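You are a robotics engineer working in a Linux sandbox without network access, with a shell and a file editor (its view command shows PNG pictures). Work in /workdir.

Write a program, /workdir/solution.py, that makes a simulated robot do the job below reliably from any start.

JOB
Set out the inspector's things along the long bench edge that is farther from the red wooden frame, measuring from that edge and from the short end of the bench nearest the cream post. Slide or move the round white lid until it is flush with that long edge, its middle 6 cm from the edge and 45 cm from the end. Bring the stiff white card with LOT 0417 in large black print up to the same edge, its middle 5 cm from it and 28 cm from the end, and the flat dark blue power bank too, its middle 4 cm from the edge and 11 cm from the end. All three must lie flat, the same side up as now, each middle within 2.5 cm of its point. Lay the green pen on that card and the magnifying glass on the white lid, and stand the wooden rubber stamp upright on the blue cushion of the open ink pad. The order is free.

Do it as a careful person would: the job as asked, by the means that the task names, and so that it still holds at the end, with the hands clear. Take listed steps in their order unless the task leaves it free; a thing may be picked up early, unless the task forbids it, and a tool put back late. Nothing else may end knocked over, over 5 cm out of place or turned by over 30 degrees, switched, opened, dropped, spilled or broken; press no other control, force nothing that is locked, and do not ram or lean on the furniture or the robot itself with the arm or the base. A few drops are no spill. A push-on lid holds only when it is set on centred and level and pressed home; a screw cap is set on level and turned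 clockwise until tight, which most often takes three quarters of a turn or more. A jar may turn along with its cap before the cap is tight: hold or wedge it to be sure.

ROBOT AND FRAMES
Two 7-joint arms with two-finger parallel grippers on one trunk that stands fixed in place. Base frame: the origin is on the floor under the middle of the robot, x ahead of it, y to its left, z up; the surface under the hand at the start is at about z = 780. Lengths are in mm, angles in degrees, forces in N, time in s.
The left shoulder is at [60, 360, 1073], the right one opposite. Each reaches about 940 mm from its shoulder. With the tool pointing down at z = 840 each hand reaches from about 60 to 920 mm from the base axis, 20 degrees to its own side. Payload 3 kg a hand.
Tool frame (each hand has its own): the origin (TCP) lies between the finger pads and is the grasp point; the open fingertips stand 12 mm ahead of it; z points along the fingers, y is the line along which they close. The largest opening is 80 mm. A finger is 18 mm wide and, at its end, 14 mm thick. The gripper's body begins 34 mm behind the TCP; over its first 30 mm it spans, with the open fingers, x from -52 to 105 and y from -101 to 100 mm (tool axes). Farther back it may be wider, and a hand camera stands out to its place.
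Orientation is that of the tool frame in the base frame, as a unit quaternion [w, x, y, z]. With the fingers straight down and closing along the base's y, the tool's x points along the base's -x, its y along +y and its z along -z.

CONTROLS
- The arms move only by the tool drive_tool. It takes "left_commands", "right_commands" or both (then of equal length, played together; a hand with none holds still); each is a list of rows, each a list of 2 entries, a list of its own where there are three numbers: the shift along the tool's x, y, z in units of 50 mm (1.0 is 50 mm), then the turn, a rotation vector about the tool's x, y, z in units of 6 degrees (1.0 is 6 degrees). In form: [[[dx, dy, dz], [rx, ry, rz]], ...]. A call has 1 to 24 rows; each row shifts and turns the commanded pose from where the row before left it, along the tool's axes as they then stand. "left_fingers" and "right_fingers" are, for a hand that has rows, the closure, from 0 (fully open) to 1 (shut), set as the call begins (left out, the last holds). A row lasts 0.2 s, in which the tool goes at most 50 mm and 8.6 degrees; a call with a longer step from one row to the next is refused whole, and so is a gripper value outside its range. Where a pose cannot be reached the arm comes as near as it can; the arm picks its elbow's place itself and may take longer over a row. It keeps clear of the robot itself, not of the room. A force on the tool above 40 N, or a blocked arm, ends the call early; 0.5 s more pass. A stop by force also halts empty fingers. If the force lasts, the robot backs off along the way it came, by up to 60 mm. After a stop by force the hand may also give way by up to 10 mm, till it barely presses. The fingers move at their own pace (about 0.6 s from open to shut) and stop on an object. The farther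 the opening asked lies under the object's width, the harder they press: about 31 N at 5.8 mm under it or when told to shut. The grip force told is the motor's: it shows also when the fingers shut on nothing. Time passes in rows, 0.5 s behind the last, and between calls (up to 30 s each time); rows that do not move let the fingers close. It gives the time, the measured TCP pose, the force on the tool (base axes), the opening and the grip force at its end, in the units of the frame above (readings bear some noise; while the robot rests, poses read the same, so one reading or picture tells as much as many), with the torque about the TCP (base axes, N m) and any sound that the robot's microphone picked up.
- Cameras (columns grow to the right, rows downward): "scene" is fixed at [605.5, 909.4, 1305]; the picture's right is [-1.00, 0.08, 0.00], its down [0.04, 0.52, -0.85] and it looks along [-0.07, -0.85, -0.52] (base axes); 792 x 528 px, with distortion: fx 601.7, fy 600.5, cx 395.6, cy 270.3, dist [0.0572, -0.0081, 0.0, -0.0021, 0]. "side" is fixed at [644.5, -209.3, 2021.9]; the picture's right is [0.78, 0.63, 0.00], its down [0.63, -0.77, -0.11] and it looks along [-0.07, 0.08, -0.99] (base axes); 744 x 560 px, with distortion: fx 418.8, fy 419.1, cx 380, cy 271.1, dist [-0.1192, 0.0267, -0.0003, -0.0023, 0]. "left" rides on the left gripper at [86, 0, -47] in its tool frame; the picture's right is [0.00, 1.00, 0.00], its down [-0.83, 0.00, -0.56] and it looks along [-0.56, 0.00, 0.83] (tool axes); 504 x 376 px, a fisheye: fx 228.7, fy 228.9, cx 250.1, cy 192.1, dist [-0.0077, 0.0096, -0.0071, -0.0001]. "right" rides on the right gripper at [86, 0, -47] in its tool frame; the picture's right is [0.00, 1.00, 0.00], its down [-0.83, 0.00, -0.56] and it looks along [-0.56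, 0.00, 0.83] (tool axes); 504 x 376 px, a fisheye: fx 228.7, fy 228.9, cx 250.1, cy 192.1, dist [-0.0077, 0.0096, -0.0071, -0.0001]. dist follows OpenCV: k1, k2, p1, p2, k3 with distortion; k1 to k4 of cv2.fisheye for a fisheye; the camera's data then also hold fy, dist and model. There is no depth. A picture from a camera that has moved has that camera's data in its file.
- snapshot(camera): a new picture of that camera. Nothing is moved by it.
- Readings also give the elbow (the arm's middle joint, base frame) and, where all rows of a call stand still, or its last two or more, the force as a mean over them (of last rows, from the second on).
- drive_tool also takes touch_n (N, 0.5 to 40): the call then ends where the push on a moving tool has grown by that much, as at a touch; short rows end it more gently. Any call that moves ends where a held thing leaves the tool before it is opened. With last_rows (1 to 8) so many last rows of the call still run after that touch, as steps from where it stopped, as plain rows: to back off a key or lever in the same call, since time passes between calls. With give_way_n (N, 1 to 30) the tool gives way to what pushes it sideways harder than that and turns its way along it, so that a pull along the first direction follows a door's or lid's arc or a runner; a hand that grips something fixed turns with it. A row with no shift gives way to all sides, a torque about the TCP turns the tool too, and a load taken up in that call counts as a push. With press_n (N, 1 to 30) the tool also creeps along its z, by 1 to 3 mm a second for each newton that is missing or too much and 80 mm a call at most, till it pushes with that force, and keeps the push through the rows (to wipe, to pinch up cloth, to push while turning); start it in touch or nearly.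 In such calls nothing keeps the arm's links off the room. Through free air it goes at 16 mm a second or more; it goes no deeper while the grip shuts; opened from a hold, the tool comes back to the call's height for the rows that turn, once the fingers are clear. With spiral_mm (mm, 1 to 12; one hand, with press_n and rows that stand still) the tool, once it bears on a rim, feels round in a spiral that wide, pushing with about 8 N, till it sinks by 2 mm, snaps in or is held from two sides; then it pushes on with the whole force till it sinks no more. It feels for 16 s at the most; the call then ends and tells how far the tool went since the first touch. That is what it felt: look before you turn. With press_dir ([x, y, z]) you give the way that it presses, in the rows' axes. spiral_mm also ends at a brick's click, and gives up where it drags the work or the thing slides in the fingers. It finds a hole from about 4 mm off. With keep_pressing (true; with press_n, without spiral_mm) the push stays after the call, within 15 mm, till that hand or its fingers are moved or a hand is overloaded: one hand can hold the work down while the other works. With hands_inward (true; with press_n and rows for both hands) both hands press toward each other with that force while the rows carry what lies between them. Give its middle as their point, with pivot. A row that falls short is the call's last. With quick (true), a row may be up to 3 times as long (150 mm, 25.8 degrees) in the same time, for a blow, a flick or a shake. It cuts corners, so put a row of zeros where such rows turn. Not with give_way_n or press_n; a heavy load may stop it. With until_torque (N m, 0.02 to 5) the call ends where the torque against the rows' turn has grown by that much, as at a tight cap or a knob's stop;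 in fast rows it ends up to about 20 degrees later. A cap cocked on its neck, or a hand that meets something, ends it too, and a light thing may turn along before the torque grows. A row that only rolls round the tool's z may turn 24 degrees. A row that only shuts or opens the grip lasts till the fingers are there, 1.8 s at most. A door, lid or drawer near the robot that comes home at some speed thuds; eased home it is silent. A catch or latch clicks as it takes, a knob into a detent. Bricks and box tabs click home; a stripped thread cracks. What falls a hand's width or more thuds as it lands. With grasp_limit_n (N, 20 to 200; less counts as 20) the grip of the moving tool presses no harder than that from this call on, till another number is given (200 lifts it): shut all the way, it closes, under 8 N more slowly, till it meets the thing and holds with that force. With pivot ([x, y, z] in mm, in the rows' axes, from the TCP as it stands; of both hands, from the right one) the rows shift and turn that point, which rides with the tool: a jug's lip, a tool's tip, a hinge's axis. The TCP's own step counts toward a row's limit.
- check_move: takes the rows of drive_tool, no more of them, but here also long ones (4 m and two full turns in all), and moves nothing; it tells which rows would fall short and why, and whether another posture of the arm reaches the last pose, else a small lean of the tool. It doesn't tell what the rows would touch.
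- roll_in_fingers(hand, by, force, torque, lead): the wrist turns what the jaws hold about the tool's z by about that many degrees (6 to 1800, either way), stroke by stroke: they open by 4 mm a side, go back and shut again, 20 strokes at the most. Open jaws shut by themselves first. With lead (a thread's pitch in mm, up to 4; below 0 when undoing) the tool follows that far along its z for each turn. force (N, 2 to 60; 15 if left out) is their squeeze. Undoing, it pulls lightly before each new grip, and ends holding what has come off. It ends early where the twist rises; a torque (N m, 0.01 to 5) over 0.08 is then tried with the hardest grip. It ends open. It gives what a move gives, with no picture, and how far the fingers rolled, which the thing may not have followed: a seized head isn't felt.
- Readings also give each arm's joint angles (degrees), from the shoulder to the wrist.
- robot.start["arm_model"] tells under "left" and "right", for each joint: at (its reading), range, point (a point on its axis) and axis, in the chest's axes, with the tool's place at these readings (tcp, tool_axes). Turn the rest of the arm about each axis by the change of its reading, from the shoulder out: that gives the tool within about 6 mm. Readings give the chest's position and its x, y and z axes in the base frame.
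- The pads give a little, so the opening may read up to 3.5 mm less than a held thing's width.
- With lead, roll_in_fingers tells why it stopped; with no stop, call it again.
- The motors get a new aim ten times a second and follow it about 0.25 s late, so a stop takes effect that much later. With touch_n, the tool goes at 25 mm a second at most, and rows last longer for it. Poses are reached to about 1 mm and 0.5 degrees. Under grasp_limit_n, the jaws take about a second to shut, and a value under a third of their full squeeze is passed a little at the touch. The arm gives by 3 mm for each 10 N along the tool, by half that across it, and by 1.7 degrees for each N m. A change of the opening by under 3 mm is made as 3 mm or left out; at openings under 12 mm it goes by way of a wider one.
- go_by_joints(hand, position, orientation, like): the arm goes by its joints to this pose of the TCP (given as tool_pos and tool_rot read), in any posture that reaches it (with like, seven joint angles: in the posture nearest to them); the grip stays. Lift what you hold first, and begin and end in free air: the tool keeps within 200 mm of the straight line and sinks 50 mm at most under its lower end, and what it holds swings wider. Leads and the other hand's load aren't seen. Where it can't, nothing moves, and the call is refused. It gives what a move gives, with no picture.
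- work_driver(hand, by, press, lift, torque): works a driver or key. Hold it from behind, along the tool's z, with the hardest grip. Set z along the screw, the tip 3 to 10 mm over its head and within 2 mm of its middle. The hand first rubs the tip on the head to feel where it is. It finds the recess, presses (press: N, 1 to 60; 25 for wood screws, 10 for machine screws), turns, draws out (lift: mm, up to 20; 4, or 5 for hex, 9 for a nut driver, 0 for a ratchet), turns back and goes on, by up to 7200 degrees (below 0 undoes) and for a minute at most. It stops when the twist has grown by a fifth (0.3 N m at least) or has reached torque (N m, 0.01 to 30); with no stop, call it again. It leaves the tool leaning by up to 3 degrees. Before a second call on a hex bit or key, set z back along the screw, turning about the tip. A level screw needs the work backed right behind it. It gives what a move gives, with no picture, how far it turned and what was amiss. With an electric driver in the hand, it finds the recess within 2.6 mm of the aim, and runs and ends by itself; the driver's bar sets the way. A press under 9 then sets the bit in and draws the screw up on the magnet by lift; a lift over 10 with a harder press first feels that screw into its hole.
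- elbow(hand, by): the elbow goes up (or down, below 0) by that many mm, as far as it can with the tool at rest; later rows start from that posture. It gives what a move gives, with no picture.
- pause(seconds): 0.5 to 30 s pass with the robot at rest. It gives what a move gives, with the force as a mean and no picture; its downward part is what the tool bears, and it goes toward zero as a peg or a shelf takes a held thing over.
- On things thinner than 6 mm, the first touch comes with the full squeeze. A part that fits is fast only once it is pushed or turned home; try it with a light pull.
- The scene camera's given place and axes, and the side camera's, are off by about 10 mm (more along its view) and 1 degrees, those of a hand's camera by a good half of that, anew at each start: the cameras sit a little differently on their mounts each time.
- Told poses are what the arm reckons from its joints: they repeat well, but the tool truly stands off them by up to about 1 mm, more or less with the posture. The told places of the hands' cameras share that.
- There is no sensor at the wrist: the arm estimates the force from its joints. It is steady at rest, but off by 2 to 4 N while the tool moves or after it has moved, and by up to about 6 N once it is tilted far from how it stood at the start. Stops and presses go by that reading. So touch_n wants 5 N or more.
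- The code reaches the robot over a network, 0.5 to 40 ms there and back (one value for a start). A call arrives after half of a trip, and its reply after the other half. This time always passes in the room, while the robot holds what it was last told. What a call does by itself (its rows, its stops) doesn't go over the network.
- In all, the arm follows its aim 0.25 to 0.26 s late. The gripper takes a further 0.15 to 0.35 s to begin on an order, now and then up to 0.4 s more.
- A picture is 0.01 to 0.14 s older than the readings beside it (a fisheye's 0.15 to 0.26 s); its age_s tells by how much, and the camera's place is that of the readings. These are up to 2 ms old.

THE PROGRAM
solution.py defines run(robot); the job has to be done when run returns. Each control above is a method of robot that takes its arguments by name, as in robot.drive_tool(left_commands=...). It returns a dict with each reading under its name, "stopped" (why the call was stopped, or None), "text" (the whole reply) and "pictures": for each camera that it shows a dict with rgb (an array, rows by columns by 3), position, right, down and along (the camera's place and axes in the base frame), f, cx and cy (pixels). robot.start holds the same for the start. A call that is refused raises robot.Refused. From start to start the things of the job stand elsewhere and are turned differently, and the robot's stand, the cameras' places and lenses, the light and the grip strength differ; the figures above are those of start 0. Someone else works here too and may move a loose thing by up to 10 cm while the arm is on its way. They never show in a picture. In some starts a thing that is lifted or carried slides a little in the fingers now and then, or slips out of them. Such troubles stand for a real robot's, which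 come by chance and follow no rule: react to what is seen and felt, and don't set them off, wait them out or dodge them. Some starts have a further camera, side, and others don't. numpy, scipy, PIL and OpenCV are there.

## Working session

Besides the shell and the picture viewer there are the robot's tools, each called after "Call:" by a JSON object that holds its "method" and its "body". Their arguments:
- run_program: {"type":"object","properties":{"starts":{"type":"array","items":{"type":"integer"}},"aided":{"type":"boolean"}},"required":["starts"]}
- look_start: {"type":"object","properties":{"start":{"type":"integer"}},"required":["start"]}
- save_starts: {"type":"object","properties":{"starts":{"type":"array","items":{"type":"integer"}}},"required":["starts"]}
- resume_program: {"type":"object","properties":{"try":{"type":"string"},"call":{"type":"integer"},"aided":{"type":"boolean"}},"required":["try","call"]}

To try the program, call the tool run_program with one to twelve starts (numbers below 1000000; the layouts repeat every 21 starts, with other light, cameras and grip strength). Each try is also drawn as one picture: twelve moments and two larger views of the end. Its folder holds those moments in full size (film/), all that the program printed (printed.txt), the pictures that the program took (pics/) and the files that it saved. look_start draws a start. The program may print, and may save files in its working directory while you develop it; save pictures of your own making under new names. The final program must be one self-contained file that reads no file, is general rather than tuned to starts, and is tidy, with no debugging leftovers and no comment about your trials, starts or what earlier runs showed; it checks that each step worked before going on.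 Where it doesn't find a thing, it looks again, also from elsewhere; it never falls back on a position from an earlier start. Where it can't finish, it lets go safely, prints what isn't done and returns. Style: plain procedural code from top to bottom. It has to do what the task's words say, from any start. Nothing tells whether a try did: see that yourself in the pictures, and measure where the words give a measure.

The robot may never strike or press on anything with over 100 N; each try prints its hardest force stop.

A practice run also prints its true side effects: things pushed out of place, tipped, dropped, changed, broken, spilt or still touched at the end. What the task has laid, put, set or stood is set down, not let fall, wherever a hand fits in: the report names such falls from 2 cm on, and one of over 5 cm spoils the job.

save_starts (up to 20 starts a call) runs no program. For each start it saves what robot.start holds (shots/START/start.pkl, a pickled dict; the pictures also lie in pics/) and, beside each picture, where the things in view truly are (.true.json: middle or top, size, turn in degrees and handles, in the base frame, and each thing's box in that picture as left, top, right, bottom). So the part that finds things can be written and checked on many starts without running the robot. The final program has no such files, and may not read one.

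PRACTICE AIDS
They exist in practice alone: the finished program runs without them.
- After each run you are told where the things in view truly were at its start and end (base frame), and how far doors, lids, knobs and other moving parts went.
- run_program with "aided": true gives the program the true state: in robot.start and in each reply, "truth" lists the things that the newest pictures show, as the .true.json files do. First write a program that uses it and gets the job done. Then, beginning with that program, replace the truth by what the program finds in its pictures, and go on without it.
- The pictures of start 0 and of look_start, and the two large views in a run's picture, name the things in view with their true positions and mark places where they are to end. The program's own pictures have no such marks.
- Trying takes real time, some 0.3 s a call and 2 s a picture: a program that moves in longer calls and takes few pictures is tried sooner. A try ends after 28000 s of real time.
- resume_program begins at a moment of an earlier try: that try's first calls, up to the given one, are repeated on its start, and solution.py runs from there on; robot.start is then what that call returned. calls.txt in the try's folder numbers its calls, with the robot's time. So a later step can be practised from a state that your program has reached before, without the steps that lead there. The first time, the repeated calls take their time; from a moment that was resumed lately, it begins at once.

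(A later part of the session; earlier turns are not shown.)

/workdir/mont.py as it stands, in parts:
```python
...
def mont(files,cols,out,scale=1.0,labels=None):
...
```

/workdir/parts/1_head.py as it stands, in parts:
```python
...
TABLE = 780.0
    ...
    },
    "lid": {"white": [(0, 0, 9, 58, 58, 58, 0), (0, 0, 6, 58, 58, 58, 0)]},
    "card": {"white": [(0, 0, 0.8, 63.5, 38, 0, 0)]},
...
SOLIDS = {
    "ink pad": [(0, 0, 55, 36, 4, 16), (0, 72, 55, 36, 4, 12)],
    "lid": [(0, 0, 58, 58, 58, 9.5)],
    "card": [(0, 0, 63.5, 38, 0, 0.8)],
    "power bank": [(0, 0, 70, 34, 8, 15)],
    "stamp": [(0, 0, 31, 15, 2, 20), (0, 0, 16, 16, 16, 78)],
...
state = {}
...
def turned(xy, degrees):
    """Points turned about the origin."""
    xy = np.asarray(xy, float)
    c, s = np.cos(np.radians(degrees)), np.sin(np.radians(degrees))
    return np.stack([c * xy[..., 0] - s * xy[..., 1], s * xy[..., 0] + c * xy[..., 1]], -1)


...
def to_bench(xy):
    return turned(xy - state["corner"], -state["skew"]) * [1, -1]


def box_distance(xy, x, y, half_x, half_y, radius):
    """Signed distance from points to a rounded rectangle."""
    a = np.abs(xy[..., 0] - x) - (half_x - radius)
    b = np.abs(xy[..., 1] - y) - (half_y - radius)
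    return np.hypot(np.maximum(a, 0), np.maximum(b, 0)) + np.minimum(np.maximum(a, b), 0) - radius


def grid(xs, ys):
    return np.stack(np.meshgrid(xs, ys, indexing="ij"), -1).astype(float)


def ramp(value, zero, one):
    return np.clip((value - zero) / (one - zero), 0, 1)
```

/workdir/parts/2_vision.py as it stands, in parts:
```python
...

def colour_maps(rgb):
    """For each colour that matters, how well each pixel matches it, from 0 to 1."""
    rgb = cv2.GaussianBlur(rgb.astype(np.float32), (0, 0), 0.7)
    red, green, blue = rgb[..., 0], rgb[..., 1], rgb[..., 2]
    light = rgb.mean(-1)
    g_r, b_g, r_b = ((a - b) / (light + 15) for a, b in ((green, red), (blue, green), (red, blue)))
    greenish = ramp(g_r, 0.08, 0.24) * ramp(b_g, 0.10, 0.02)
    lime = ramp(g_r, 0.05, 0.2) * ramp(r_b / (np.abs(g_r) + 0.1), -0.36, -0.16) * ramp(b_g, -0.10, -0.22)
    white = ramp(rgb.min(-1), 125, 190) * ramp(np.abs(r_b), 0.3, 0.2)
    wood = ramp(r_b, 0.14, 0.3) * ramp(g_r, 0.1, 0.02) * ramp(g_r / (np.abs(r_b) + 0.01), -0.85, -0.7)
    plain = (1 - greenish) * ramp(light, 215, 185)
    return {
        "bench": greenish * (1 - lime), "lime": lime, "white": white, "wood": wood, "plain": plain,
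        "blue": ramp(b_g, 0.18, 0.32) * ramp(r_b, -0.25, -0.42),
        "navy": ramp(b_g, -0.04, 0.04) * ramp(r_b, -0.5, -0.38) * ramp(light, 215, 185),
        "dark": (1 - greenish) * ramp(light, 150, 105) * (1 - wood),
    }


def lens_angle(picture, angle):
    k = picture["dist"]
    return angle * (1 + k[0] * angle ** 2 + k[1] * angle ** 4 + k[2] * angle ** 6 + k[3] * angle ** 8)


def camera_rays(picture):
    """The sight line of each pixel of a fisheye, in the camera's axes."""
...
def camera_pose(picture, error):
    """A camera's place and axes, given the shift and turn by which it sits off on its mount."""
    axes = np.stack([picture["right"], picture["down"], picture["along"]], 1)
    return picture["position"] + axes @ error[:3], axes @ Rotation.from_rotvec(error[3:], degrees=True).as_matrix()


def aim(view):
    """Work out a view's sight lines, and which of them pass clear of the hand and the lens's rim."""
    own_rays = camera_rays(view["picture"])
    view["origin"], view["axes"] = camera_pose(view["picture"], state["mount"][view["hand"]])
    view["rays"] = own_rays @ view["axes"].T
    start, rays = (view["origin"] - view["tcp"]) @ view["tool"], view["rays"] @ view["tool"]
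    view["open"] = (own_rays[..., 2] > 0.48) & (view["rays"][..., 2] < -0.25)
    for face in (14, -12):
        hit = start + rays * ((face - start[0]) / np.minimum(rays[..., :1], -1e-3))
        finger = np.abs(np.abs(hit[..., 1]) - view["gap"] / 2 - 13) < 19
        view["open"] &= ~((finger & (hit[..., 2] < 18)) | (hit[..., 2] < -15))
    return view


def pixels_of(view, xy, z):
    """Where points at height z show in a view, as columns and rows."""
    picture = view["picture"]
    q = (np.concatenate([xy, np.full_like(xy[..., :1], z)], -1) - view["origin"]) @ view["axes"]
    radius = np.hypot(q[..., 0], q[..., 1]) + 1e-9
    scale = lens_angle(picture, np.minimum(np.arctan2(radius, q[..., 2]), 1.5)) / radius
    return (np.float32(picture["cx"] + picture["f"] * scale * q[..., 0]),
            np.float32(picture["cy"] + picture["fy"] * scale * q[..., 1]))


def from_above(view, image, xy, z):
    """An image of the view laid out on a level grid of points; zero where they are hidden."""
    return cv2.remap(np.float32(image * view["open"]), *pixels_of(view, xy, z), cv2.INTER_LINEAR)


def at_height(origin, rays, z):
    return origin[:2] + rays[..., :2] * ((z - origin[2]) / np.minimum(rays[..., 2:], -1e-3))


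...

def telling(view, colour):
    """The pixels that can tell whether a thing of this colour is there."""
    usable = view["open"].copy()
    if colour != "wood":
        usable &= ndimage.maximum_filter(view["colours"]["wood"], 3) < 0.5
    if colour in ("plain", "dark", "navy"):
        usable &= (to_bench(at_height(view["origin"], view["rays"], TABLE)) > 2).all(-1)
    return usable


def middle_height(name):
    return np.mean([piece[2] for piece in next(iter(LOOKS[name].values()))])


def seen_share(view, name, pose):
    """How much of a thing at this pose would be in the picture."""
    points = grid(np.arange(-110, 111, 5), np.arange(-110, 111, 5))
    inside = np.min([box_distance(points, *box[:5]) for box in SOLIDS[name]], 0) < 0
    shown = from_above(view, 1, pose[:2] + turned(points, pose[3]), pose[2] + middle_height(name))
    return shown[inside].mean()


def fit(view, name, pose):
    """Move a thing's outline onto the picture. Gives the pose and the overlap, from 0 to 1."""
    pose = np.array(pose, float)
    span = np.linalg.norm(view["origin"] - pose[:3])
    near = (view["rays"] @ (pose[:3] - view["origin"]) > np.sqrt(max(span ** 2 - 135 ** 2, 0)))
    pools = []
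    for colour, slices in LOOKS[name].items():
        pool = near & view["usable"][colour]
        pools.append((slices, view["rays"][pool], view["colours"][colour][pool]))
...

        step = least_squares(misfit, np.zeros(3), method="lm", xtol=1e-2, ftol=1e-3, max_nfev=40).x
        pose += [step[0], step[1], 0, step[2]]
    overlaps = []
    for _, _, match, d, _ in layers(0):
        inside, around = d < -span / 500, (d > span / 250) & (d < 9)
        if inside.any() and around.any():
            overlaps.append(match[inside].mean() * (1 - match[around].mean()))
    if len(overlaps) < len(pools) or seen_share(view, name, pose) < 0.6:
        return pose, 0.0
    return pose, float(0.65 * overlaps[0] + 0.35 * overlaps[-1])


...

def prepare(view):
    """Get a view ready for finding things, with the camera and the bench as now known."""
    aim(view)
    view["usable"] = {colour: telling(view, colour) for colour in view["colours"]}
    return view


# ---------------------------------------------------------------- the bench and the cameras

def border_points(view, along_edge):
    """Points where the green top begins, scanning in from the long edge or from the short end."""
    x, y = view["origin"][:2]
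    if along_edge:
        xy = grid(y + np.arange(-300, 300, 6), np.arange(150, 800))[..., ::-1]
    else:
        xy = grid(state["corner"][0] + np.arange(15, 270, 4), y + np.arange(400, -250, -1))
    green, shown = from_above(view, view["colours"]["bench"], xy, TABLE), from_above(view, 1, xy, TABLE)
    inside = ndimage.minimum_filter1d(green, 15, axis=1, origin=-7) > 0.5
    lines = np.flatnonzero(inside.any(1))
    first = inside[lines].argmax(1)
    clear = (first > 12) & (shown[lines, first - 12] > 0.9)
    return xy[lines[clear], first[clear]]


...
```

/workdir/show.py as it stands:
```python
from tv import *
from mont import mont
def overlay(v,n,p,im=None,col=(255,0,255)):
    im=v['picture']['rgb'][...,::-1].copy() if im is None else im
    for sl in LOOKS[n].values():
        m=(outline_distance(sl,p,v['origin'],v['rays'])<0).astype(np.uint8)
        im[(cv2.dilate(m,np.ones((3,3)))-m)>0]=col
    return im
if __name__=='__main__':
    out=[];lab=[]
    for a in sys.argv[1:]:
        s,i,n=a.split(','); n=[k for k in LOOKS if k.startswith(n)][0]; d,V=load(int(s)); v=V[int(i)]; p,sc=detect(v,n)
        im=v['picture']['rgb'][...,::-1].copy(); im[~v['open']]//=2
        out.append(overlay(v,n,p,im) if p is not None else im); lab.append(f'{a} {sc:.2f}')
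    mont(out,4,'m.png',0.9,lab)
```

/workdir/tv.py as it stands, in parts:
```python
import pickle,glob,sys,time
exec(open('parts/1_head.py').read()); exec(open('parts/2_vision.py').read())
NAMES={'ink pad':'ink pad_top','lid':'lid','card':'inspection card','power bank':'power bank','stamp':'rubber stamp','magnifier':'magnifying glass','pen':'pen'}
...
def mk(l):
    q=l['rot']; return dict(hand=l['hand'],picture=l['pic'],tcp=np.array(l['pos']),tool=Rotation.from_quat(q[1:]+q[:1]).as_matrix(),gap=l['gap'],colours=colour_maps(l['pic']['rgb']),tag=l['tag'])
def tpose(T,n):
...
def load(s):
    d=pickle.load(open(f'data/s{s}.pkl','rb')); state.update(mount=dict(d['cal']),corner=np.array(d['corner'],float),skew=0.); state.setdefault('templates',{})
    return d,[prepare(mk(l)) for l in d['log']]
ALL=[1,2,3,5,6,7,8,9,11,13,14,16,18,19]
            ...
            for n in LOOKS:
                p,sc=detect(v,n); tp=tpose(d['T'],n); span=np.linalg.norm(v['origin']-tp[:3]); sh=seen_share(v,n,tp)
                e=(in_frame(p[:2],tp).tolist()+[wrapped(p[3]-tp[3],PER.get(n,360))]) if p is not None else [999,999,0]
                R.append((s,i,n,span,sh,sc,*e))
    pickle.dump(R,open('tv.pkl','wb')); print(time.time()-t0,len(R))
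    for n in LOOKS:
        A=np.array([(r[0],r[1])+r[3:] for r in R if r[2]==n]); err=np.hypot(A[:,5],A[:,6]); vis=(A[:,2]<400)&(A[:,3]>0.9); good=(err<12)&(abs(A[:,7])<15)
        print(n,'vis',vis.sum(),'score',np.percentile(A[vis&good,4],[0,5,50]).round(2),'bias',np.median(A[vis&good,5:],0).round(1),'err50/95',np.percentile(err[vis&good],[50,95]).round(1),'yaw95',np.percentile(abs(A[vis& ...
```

```bash
cd /workdir && cat explib.py && cat solution.py && cat ref.py && cat mont.py
```

```text
import numpy as np, pickle, time
from scipy.spatial.transform import Rotation as Rot
def rot(q): return Rot.from_quat([q[1],q[2],q[3],q[0]])
def down(yaw,tilt=0): return Rot.from_euler('z',yaw,degrees=True)*Rot.from_euler('y',180+tilt,degrees=True)
S={}
def rows(p0,r0,p1,r1,step=40):
    n=int(max(1,np.ceil(np.linalg.norm(p1-p0)/step),np.ceil(np.degrees((r0.inv()*r1).magnitude())/8)))
    w=(r0.inv()*r1).as_rotvec()/n; out=[]; r=r0
    for i in range(n):
        out.append([list(r.inv().apply((p1-p0)/n)/50),list(np.degrees(w)/6)]); r=r*Rot.from_rotvec(w)
    return out
def sync(h):
    s=S['r']; S[h]=(np.array(s[h+'_tool_pos']),rot(s[h+'_tool_rot']))
def init(robot):
    S['r']=robot.start; S['robot']=robot; sync('left'); sync('right')
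def tr(s,name):
    for t in s.get('truth',[]):
        if t['name']==name and 'centre' in t: return t['centre'],t['yaw'],t['tilt']
def go(h,p=None,r=None,step=40,f=None,extra=0,w=None,**k):
    p=S[h][0] if p is None else np.array(p,float); r=S[h][1] if r is None else r
    R=rows(*S[h],p,r,step)+[[[0,0,0],[0,0,0]]]*extra
    if f is not None: k[h+'_fingers']=f
    S['r']=s=S['robot'].drive_tool(**{h+'_commands':R},**k)
    S[h]=(p,r)
    if s['stopped'] or 'press_n' in k: sync(h)
    print('go',h,p.round(),len(R),'->',s[h+'_tool_pos'],'F',s[h+'_force'],'M',s[h+'_moment'],'gap',s[h+'_finger_gap'],s[h+'_grip_force'],(s['stopped'] or '')[:60],s['time'],tr(s,w) if w else '')
    return s
def snap(h,w=None):
    s=S['robot'].snapshot(camera=h)
    if w: print('   truth',w,tr(s,w))
    return s
import numpy as np, pickle, time
from scipy.spatial.transform import Rotation as Rot
def rot(q): return Rot.from_quat([q[1],q[2],q[3],q[0]])
def down(yaw,tilt=0): return Rot.from_euler('z',yaw,degrees=True)*Rot.from_euler('y',180+tilt,degrees=True)
S={}
def rows(p0,r0,p1,r1,step=40):
    n=int(max(1,np.ceil(np.linalg.norm(p1-p0)/step),np.ceil(np.degrees((r0.inv()*r1).magnitude())/8)))
    w=(r0.inv()*r1).as_rotvec()/n; out=[]; r=r0
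    for i in range(n):
        out.append([list(r.inv().apply((p1-p0)/n)/50),list(np.degrees(w)/6)]); r=r*Rot.from_rotvec(w)
    return out
def sync(h):
    s=S['r']; S[h]=(np.array(s[h+'_tool_pos']),rot(s[h+'_tool_rot']))
def init(robot):
    S['r']=robot.start; S['robot']=robot; sync('left'); sync('right')
def tr(s,name):
    for t in s.get('truth',[]):
        if t['name']==name and 'centre' in t: return t['centre'],t['yaw'],t['tilt']
def go(h,p=None,r=None,step=40,f=None,extra=0,w=None,**k):
    p=S[h][0] if p is None else np.array(p,float); r=S[h][1] if r is None else r
    R=rows(*S[h],p,r,step)+[[[0,0,0],[0,0,0]]]*extra
    if f is not None: k[h+'_fingers']=f
    S['r']=s=S['robot'].drive_tool(**{h+'_commands':R},**k)
    S[h]=(p,r)
    if s['stopped'] or 'press_n' in k: sync(h)
    print('go',h,p.round(),len(R),'->',s[h+'_tool_pos'],'F',s[h+'_force'],'M',s[h+'_moment'],'gap',s[h+'_finger_gap'],s[h+'_grip_force'],(s['stopped'] or '')[:60],s['time'],tr(s,w) if w else '')
    return s
def snap(h,w=None):
    s=S['robot'].snapshot(camera=h)
    if w: print('   truth',w,tr(s,w))
    return s
import io,contextlib
LOG=[]
def shot(h,tag):
    s=S['robot'].snapshot(camera=h); r=S['r']
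    LOG.append(dict(hand=h,tag=tag,pic=s['pictures'][h],truth=s['truth'],pos=r[h+'_tool_pos'],rot=r[h+'_tool_rot'],gap=r[h+'_finger_gap']))
def run(robot):
  with contextlib.redirect_stdout(io.StringIO()):
    init(robot)
    T={t['name']+('_top' if 'top' in t else ''):t for t in robot.start['truth']}
    b=T['bare bench strip_top']['top']; ex,ey=b[0]-130,b[1]+620
    for h,sg in (('left',1),('right',-1)):
        p=S[h][0]; go(h,[p[0],p[1],max(p[2],1080)]); go(h,[380,sg*330,1080],down(0),extra=2); shot(h,'first')
    def at(h,u,v,z,yaw,tag,**k): go(h,[ex+u,ey-v,780+z],down(yaw),extra=2,**k); shot(h,tag)
    for a in [(150,440,220,75),(110,280,260,0),(150,190,200,-75)]: at('left',*a,'survey')
    go('left',[ex+100,ey-250,900],down(0))
    T.update({t['name']+('_top' if 'top' in t else ''):t for l in LOG for t in l['truth']})
    for n,yaw,f in (('lid',0,1),('inspection card',0,1),('power bank',-90,0)):
        c=T[n]['centre']; at('left',min(c[0]-ex,220 if yaw==0 else 170),ey-c[1],120,yaw,n,left_fingers=f)
    go('left',[ex+100,ey-100,1000],down(0)); go('left',[330,580,1050],down(0))
    for a in [(150,520,220,75),(110,620,260,0),(150,620,200,-70),(110,900,260,0),(150,900,200,75)]: at('right',*a,'survey')
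    T.update({t['name']+('_top' if 'top' in t else ''):t for l in LOG for t in l['truth']})
    for n in ('magnifying glass','rubber stamp','pen','ink pad_top'):
        c=T[n].get('centre',T[n].get('top')); yaw=(T[n]['yaw']+80)%180-80 if n in('pen','magnifying glass') else 0
        at('right',min(c[0]-ex,220 if abs(yaw)<20 else 170),ey-c[1],125,yaw,n,right_fingers=0.5 if n in('pen','magnifying glass') else 0)
    T.update({t['name']+('_top' if 'top' in t else ''):t for l in LOG for t in l['truth']})
  pickle.dump(dict(log=LOG,T=T,corner=(ex,ey)),open('log.pkl','wb'))
import pickle,glob,numpy as np,cv2
from scipy.spatial.transform import Rotation as Rot
from scipy.optimize import least_squares
from scipy import ndimage as ndi
def cam(p,c=np.zeros(6)):
    A=np.stack([p['right'],p['down'],p['along']],1)
    return p['position']+A@c[:3], A@Rot.from_rotvec(np.radians(c[3:])).as_matrix()
def proj(p,c,P):
    o,A=cam(p,c); q=(P-o)@A; r=np.hypot(q[...,0],q[...,1])+1e-9; t=np.arctan2(r,q[...,2]); k=p['dist']
    d=t*(1+k[0]*t**2+k[1]*t**4+k[2]*t**6+k[3]*t**8)/r
    return np.stack([p['cx']+p['f']*d*q[...,0],p['cy']+p['fy']*d*q[...,1]],-1)
def place(t,L):
    c=t.get('centre',t.get('top')); a=np.radians(t['yaw']); L=np.array(L,float)
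    return np.stack([c[0]+L[:,0]*np.cos(a)-L[:,1]*np.sin(a),c[1]+L[:,0]*np.sin(a)+L[:,1]*np.cos(a),780+L[:,2]],1)
def samp(im,uv): return ndi.map_coordinates(im,[uv[...,1],uv[...,0]],order=1,mode='nearest')
def edges(l,c,T,rng):
    p=l['pic']; out=[]; im=p['rgb'].astype(float)
    a=np.linspace(0,2*np.pi,40,endpoint=False)
    lid=place(T['lid'],np.c_[58*np.cos(a),58*np.sin(a),0*a+9]); n=lid-np.r_[T['lid']['centre'][:2],789]; n/=58
    far=((lid-p['position'])[:,:2]*n[:,:2]).sum(1)>0
    S=[(lid[far],n[far],im[...,0])]
    for name,hx,hy,z,ch in (('inspection card',63.5,38,0.8,im[...,0]),('ink pad_top',48,29,14,im[...,2]-im[...,0])):
        s=np.linspace(-.8,.8,7); o=np.ones(7)
        L=np.r_[np.c_[s*hx,o*hy],np.c_[s*hx,-o*hy],np.c_[o*hx,s*hy],np.c_[-o*hx,s*hy]]; N=np.repeat([[0,1],[0,-1],[1,0],[-1,0]],7,0)
        P=place(T[name],np.c_[L,np.full(28,z)]); S.append((P,place(T[name],np.c_[L+N,np.full(28,z)])-P,ch))
    for P,n,ch in S:
        uv=proj(p,c,P); tg=proj(p,c,P+np.cross(n,[0,0,1]))-uv; nn=np.c_[-tg[:,1],tg[:,0]]; nn/=np.linalg.norm(nn,axis=1)[:,None]
        nn*=np.sign((nn*(proj(p,c,P+n)-uv)).sum(1))[:,None]
        k=np.arange(-rng,rng+.1,.25); pr=samp(ch,uv[:,None]+k[None,:,None]*nn[:,None]); g=-ndi.gaussian_filter1d(pr,3,axis=1,order=1)*4
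        i=g.argmax(1); ok=(g.max(1)>18)&(uv[:,1]<240)&(uv[:,1]>8)&(np.hypot(uv[:,0]-250,uv[:,1]-190)<225)&(i>0)&(i<len(k)-1)
        out.append((P[ok],(uv+k[i][:,None]*nn)[ok],nn[ok]))
    return [np.concatenate(x) for x in zip(*out)]
if __name__=='__main__':
  for f in sorted(glob.glob('data/s*.pkl')):
    d=pickle.load(open(f,'rb')); d['cal']={}
    for h in ('left','right'):
        ls=[l for l in d['log'] if l['hand']==h]; c=np.zeros(6)
        for rng in (14,8,4,3):
            E=[edges(l,c,d['T'],rng) for l in ls]
            fun=lambda c:np.concatenate([((proj(l['pic'],c,e[0])-e[1])*e[2]).sum(1) for l,e in zip(ls,E)])
            r=least_squares(fun,c,loss='soft_l1'); c=r.x
        d['cal'][h]=c; print(f[5:-4],h[0],c.round(1),round(np.median(abs(r.fun)),2),end=' | ' if h=='left' else '\n')
    pickle.dump(d,open(f,'wb'))
import cv2,sys,numpy as np,os
def mont(files,cols,out,scale=1.0,labels=None):
    ims=[cv2.imread(f) if isinstance(f,str) else f for f in files]
    ims=[cv2.resize(i,None,fx=scale,fy=scale,interpolation=cv2.INTER_AREA if scale<1 else cv2.INTER_CUBIC) for i in ims]
    h=max(i.shape[0] for i in ims);w=max(i.shape[1] for i in ims)
    rows=(len(ims)+cols-1)//cols
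    M=np.zeros((rows*h,cols*w,3),np.uint8)
    for k,i in enumerate(ims):
        M[k//cols*h:k//cols*h+i.shape[0],k%cols*w:k%cols*w+i.shape[1]]=i
        if labels: cv2.putText(M,str(labels[k]),(k%cols*w+4,k//cols*h+16),0,0.55,(0,255,255),2)
    cv2.imwrite(out,M)
if __name__=='__main__':
    cam=sys.argv[1];ss=list(map(int,sys.argv[4:]))
    ss=[s for s in ss if os.path.exists(f'shots/{s}/pics/000_{cam}.png')]
    mont([f'shots/{s}/pics/000_{cam}.png' for s in ss],int(sys.argv[2]),'m.png',float(sys.argv[3]),ss)
```

View /workdir/start0/pics/000_scene.png

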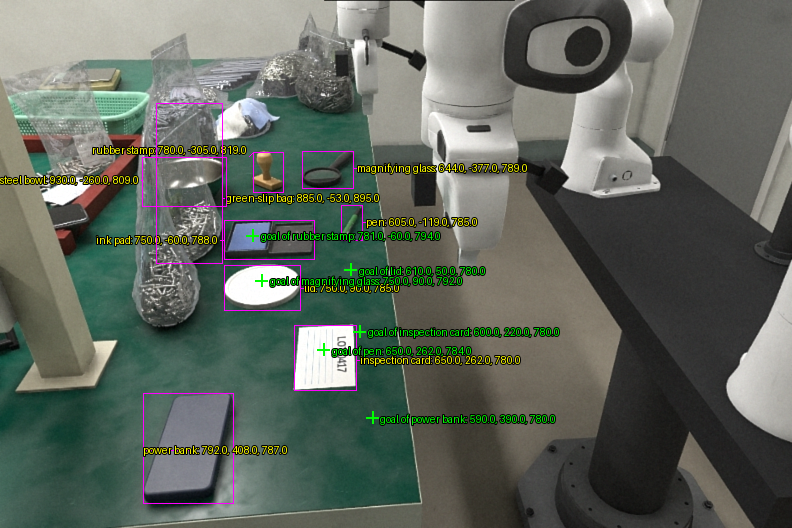

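```bash
cd /workdir && python3 -c "
import pickle
from mont import mont
d=pickle.load(open('data/s2.pkl','rb'))
mont([l['pic']['rgb'][...,::-1] for l in d['log']],5,'m.png',0.7,[f\"{i} {l['hand']} {l['tag']}\" for i,l in enumerate(d['log'])])
for k,t in d['T'].items(): print(k,{a:b for a,b in t.items() if a not in('name','box')})
"
```

```text
lid {'centre': [750.0, 90.0, 785.0], 'size': [116.0, 116.0, 10.0], 'yaw': 90.0, 'tilt': 0, 'foot_top_z': [780.0, 789.0]}
bare bench strip_top {'top': [680.0, -120.0, 780.0], 'size': [1180.0, 250.0], 'yaw': 90.0}
inspection card {'centre': [579.0, 317.0, 780.0], 'size': [127.0, 76.0, 1.0], 'yaw': 90.0, 'tilt': 0, 'foot_top_z': [780.0, 781.0]}
power bank {'centre': [666.0, 329.0, 787.0], 'size': [140.0, 68.0, 15.0], 'yaw': 90.0, 'tilt': 0, 'foot_top_z': [780.0, 795.0]}
pen {'centre': [701.0, -177.0, 785.0], 'size': [142.0, 12.0, 10.0], 'yaw': -21.0, 'tilt': 0, 'foot_top_z': [780.0, 790.0]}
magnifying glass {'centre': [661.0, -404.0, 789.0], 'size': [190.0, 83.0, 18.0], 'yaw': 19.0, 'tilt': 0, 'foot_top_z': [780.0, 798.0], 'handles': [[616.0, -419.0, 789.0]]}
rubber stamp {'centre': [754.0, -266.0, 819.0], 'size': [62.0, 31.0, 78.0], 'yaw': 179.0, 'tilt': 0, 'foot_top_z': [780.0, 858.0], 'handles': [[754.0, -266.0, 841.0]]}
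ink pad_top {'top': [786.0, -60.0, 794.0], 'size': [96.0, 58.0], 'yaw': 90.0}
ink pad {'centre': [750.0, -60.0, 788.0], 'size': [110.0, 144.0, 16.0], 'yaw': 90.0, 'tilt': 0, 'foot_top_z': [780.0, 796.0]}
green-slip bag {'centre': [885.0, -52.0, 895.0], 'size': [164.0, 86.0, 230.0], 'yaw': 90.0, 'tilt': 0, 'foot_top_z': [780.0, 1010.0]}
rejected pin {'centre': [944.0, -263.0, 788.0], 'size': [32.0, 11.0, 11.0], 'yaw': 98.0, 'tilt': 4, 'foot_top_z': [782.0, 795.0]}
steel bowl {'centre': [930.0, -260.0, 809.0], 'size': [158.0, 154.0, 58.0], 'yaw': 90.0, 'tilt': 0, 'foot_top_z': [780.0, 838.0]}
blue-slip bag {'centre': [885.0, 112.0, 910.0], 'size': [157.0, 90.0, 260.0], 'yaw': 90.0, 'tilt': 0, 'foot_top_z': [780.0, 1040.0]}
black desk fan plug {'centre': [1044.0, 255.0, 915.0], 'size': [36.0, 40.0, 43.0], 'yaw': 90.0, 'tilt': 90, 'foot_top_z': [895.0, 935.0]}
black desk fan cord {'centre': [1075.0, 253.0, 813.0], 'corners': [[1055.0, 254.0, 878.0], [1132.0, 253.0, 788.0], [1132.0, 253.0, 788.0], [1054.0, 263.0, 814.0]], 'top_z': 885.0}
large pin bag {'centre': [975.0, -458.0, 910.0], 'size': [200.0, 135.0, 260.0], 'yaw': 90.0, 'tilt': 0, 'foot_top_z': [780.0, 1040.0]}
collar bag {'centre': [867.0, -698.0, 815.0], 'size': [171.0, 105.0, 71.0], 'yaw': 90.0, 'tilt': 0, 'foot_top_z': [780.0, 851.0]}
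white rag {'centre': [939.0, -632.0, 796.0], 'corners': [[852.0, -610.0, 807.0], [876.0, -672.0, 852.0], [1031.0, -658.0, 785.0], [1015.0, -575.0, 781.0]], 'top_z': 854.0, 'own_corners': [[1015.0, -575.0, 781.0], [1015.0, -576.0, 783.0], [854.0, -609.0, 815.0], [852.0, -610.0, 807.0]], 'lies_open': 0.39}
black phone {'centre': [1151.0, -84.0, 811.0], 'size': [174.0, 80.0, 25.0], 'yaw': 29.0, 'tilt': 0, 'foot_top_z': [799.0, 824.0]}
```

View /workdir/m.png

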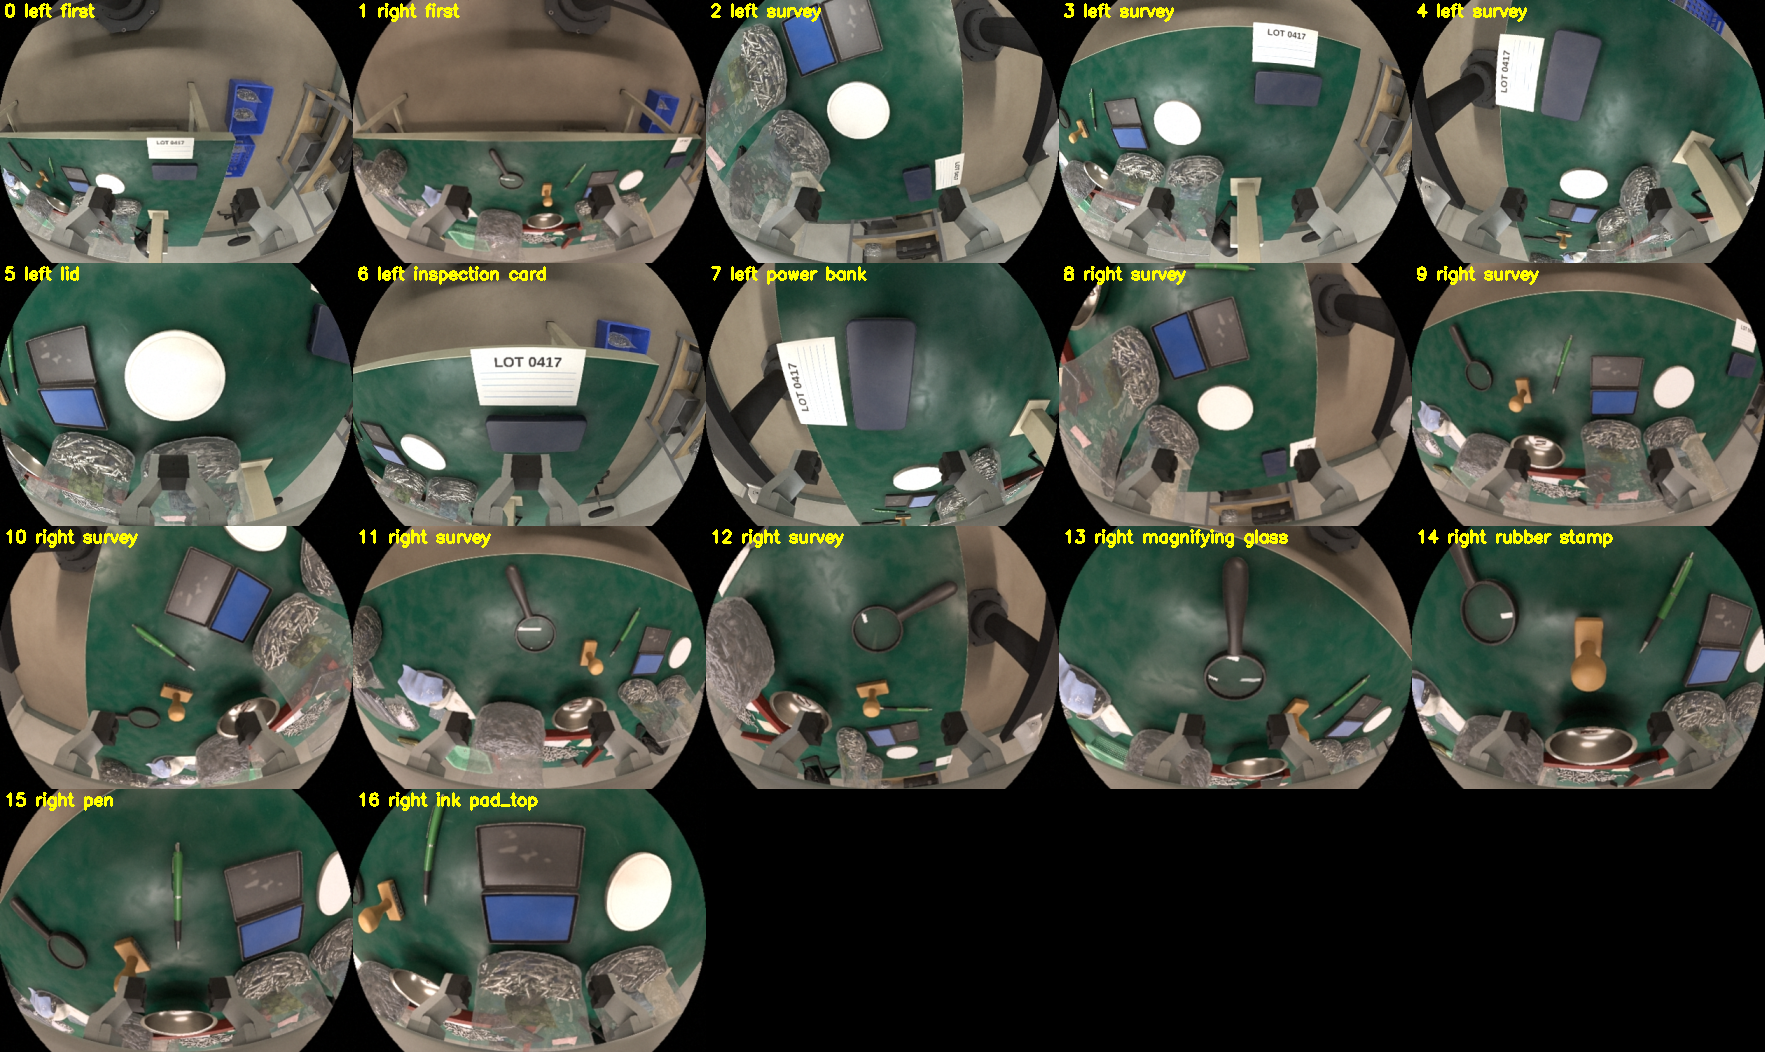

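```bash
cd /workdir && python3 - <<'E'
s=open('parts/2_vision.py').read()
a=s.index('def colour_maps'); b=s.index('def lens_angle')
s=s[:a]+'''def colour_maps(rgb, fingers):
    """How well each pixel matches each colour that matters, with the fingers' grey as neutral."""
    rgb = cv2.GaussianBlur(rgb.astype(np.float32), (0, 0), 0.7)
    grey = np.median(rgb[fingers], 0) * [1.035, 0.98, 1.0]
    rgb *= np.float32(np.clip(grey.mean() / grey, 0.85, 1.18))
    red, green, blue = rgb[..., 0], rgb[..., 1], rgb[..., 2]
    light = rgb.mean(-1)
    g_r, b_g, r_b = ((a - b) / (light + 15) for a, b in ((green, red), (blue, green), (red, blue)))
    least_green = np.interp(light, [60, 100, 135, 170, 200], [0.19, 0.14, 0.10, 0.07, 0.06])
    greenish = ramp(g_r / least_green, 0.5, 1.5) * ramp(b_g, 0.07, 0.01)
    lime = ramp(g_r, 0.05, 0.2) * ramp(r_b / (np.abs(g_r) + 0.1), -0.36, -0.16) * ramp(b_g, -0.10, -0.22)
    white = ramp(light, 135, 205) * ramp(np.abs(r_b), 0.3, 0.2) * (1 - greenish * ramp(light, 225, 200))
    wood = ramp(r_b, 0.14, 0.3) * ramp(g_r, 0.1, 0.02) * ramp(g_r / (np.abs(r_b) + 0.01), -0.85, -0.7)
    return {
        "bench": greenish * (1 - lime) * (1 - white), "lime": lime, "white": white, "wood": wood,
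        "plain": (1 - greenish) * ramp(light, 215, 185),
        "blue": ramp(b_g, 0.18, 0.32) * ramp(r_b, -0.25, -0.42),
        "navy": ramp(b_g, 0.0, 0.07) * ramp(r_b, -0.55, -0.42) * ramp(light, 215, 185),
        "dark": (1 - greenish) * ramp(light, 175, 130) * (1 - wood),
    }


'''+s[b:]
a=s.index('def aim(view)'); b=s.index('def pixels_of')
s=s[:a]+'''def prepare(view):
    """Work out a view's sight lines, its colours, and which pixels can tell where a colour is."""
    own_rays = camera_rays(view["picture"])
    view["origin"], view["axes"] = camera_pose(view["picture"], state["mount"][view["hand"]])
    view["rays"] = own_rays @ view["axes"].T
    start, rays = (view["origin"] - view["tcp"]) @ view["tool"], view["rays"] @ view["tool"]
    in_lens = own_rays[..., 2] > 0.48
    view["open"] = in_lens & (view["rays"][..., 2] < -0.25)
    for face in (-12, 14, 10):
        hit = start + rays * ((face - start[0]) / np.minimum(rays[..., :1], -1e-3))
        off_finger = np.abs(np.abs(hit[..., 1]) - view["gap"] / 2 - 13)
        view["open"] &= ~(((off_finger < 19) & (hit[..., 2] < 18)) | (hit[..., 2] < -15))
    fingers = in_lens & (off_finger < 5) & (np.abs(hit[..., 2] + 18) < 10)
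    view["colours"] = colour_maps(view["picture"]["rgb"], fingers)

    no_stamp = view["open"] & (ndimage.maximum_filter(view["colours"]["wood"], 3) < 0.5)
    on_bench = (to_bench(at_height(view["origin"], view["rays"], TABLE)) > 2).all(-1)
    view["usable"] = {"white": view["open"], "blue": no_stamp, "lime": no_stamp, "wood": view["open"] & on_bench}
    view["usable"].update(dict.fromkeys(("plain", "dark", "navy"), no_stamp & on_bench))
    return view


'''+s[b:]
a=s.index('def telling'); b=s.index('def middle_height')
s=s[:a]+s[b:]
a=s.index('def seen_share'); b=s.index('def fit(')
s=s[:a]+'''def in_view(view, name, pose):
    """Whether a thing at this pose and its surroundings would show, and steeply enough."""
    points = grid(np.arange(-120, 121, 5), np.arange(-120, 121, 5))
    around = np.min([box_distance(points, *box[:5]) for box in SOLIDS[name]], 0) < 10
    shown = from_above(view, 1, pose[:2] + turned(points, pose[3]), pose[2] + middle_height(name))
    sight = view["origin"] - pose[:3]
    return shown[around].mean() > 0.85 and sight[2] > 0.55 * np.linalg.norm(sight)


'''+s[b:]
s=s.replace("or seen_share(view, name, pose) < 0.6:","or not in_view(view, name, pose):")
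a=s.index('def prepare(view):\n    """Get'); b=s.index('# ---------------------------------------------------------------- the bench')
s=s[:a]+s[b:]
open('parts/2_vision.py','w').write(s)
s=open('tv.py').read()
s=s.replace("colours=colour_maps(l['pic']['rgb']),","").replace("seen_share(v,n,tp)","float(in_view(v,n,tp))").replace("(A[:,2]<400)&","")
s=s.replace("pickle.dump(R,open('tv.pkl','wb'))","pickle.dump(R,open('tv.pkl','wb'))")
s=s.replace("if __name__=='__main__':\n    R=[]; t0=time.time()\n    for s in (list(map(int,sys.argv[1:])) or ALL):\n","def one(s):\n        R=[]\n")
s=s.replace("    pickle.dump(R,","        return R\nif __name__=='__main__':\n    t0=time.time(); import multiprocessing as mp\n    R=sum(mp.Pool(2).map(one,list(map(int,sys.argv[1:])) or ALL),[])\n    pickle.dump(R,")
s="import os; os.environ['OMP_NUM_THREADS']=os.environ['OPENBLAS_NUM_THREADS']='1'\n"+s
open('tv.py','w').write(s)
s=open('parts/1_head.py').read()
s=s.replace('[(0, 0, 9, 58, 58, 58, 0), (0, 0, 6, 58, 58, 58, 0)]','[(0, 0, 9, 58, 58, 58, 0), (0, 0, 4, 58, 58, 58, 0)]')
open('parts/1_head.py','w').write(s)
E
python3 tv.py
```

```text
173.74269604682922 1666
ink pad vis 140 score [0.82 0.86 0.94] bias [ 0.2 -0.2 -0. ] err50/95 [1.1 2.5] yaw95 0.9 missed [(9, 0)] false [(1, 2, 0.78), (2, 0, 0.73), (9, 0, 0.6), (19, 0, 0.39)]
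lid vis 121 score [0.68 0.91 0.96] bias [ 0.3 -1.6 -0. ] err50/95 [2.6 5.6] yaw95 0.0 missed [] false [(16, 7, 0.66), (6, 7, 0.62), (8, 7, 0.61), (14, 7, 0.61)]
card vis 73 score [0.69 0.89 0.96] bias [-0.1  0.2  0.1] err50/95 [0.8 2.2] yaw95 0.5 missed [(3, 2)] false [(1, 10, 0.71), (1, 8, 0.68), (1, 16, 0.61), (2, 9, 0.61)]
power bank vis 77 score [0.65 0.71 0.86] bias [0.1 0.2 0.1] err50/95 [1.3 4. ] yaw95 1.4 missed [] false [(1, 15, 0.54), (2, 5, 0.53), (5, 5, 0.5), (11, 15, 0.49)]
stamp vis 97 score [0.64 0.78 0.91] bias [ 0.1  1.2 -0.3] err50/95 [2.5 5.9] yaw95 4.2 missed [] false [(1, 0, 0.0), (1, 2, 0.0), (1, 3, 0.0), (1, 4, 0.0)]
magnifier vis 78 score [0.56 0.64 0.8 ] bias [-0.1 -0.2 -0. ] err50/95 [1.9 4.5] yaw95 1.3 missed [] false [(6, 14, 0.53), (5, 14, 0.53), (8, 0, 0.53), (6, 10, 0.52)]
pen vis 109 score [0.71 0.79 0.87] bias [1.7 1.1 0.1] err50/95 [2.5 5.5] yaw95 1.2 missed [(7, 0), (8, 0), (9, 0), (11, 0), (13, 13), (18, 0)] false [(18, 8, 0.66), (11, 8, 0.65), (13, 13, 0.63), (11, 3, 0.62)]
```

```bash
cd /workdir && python3 show.py 1,2,ink 9,0,ink 16,7,lid 1,10,card 3,2,card 18,8,pen 13,13,pen 6,14,mag 7,0,pen 1,15,pow 2,5,lid 11,3,pen
```

```text
(no output)
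```

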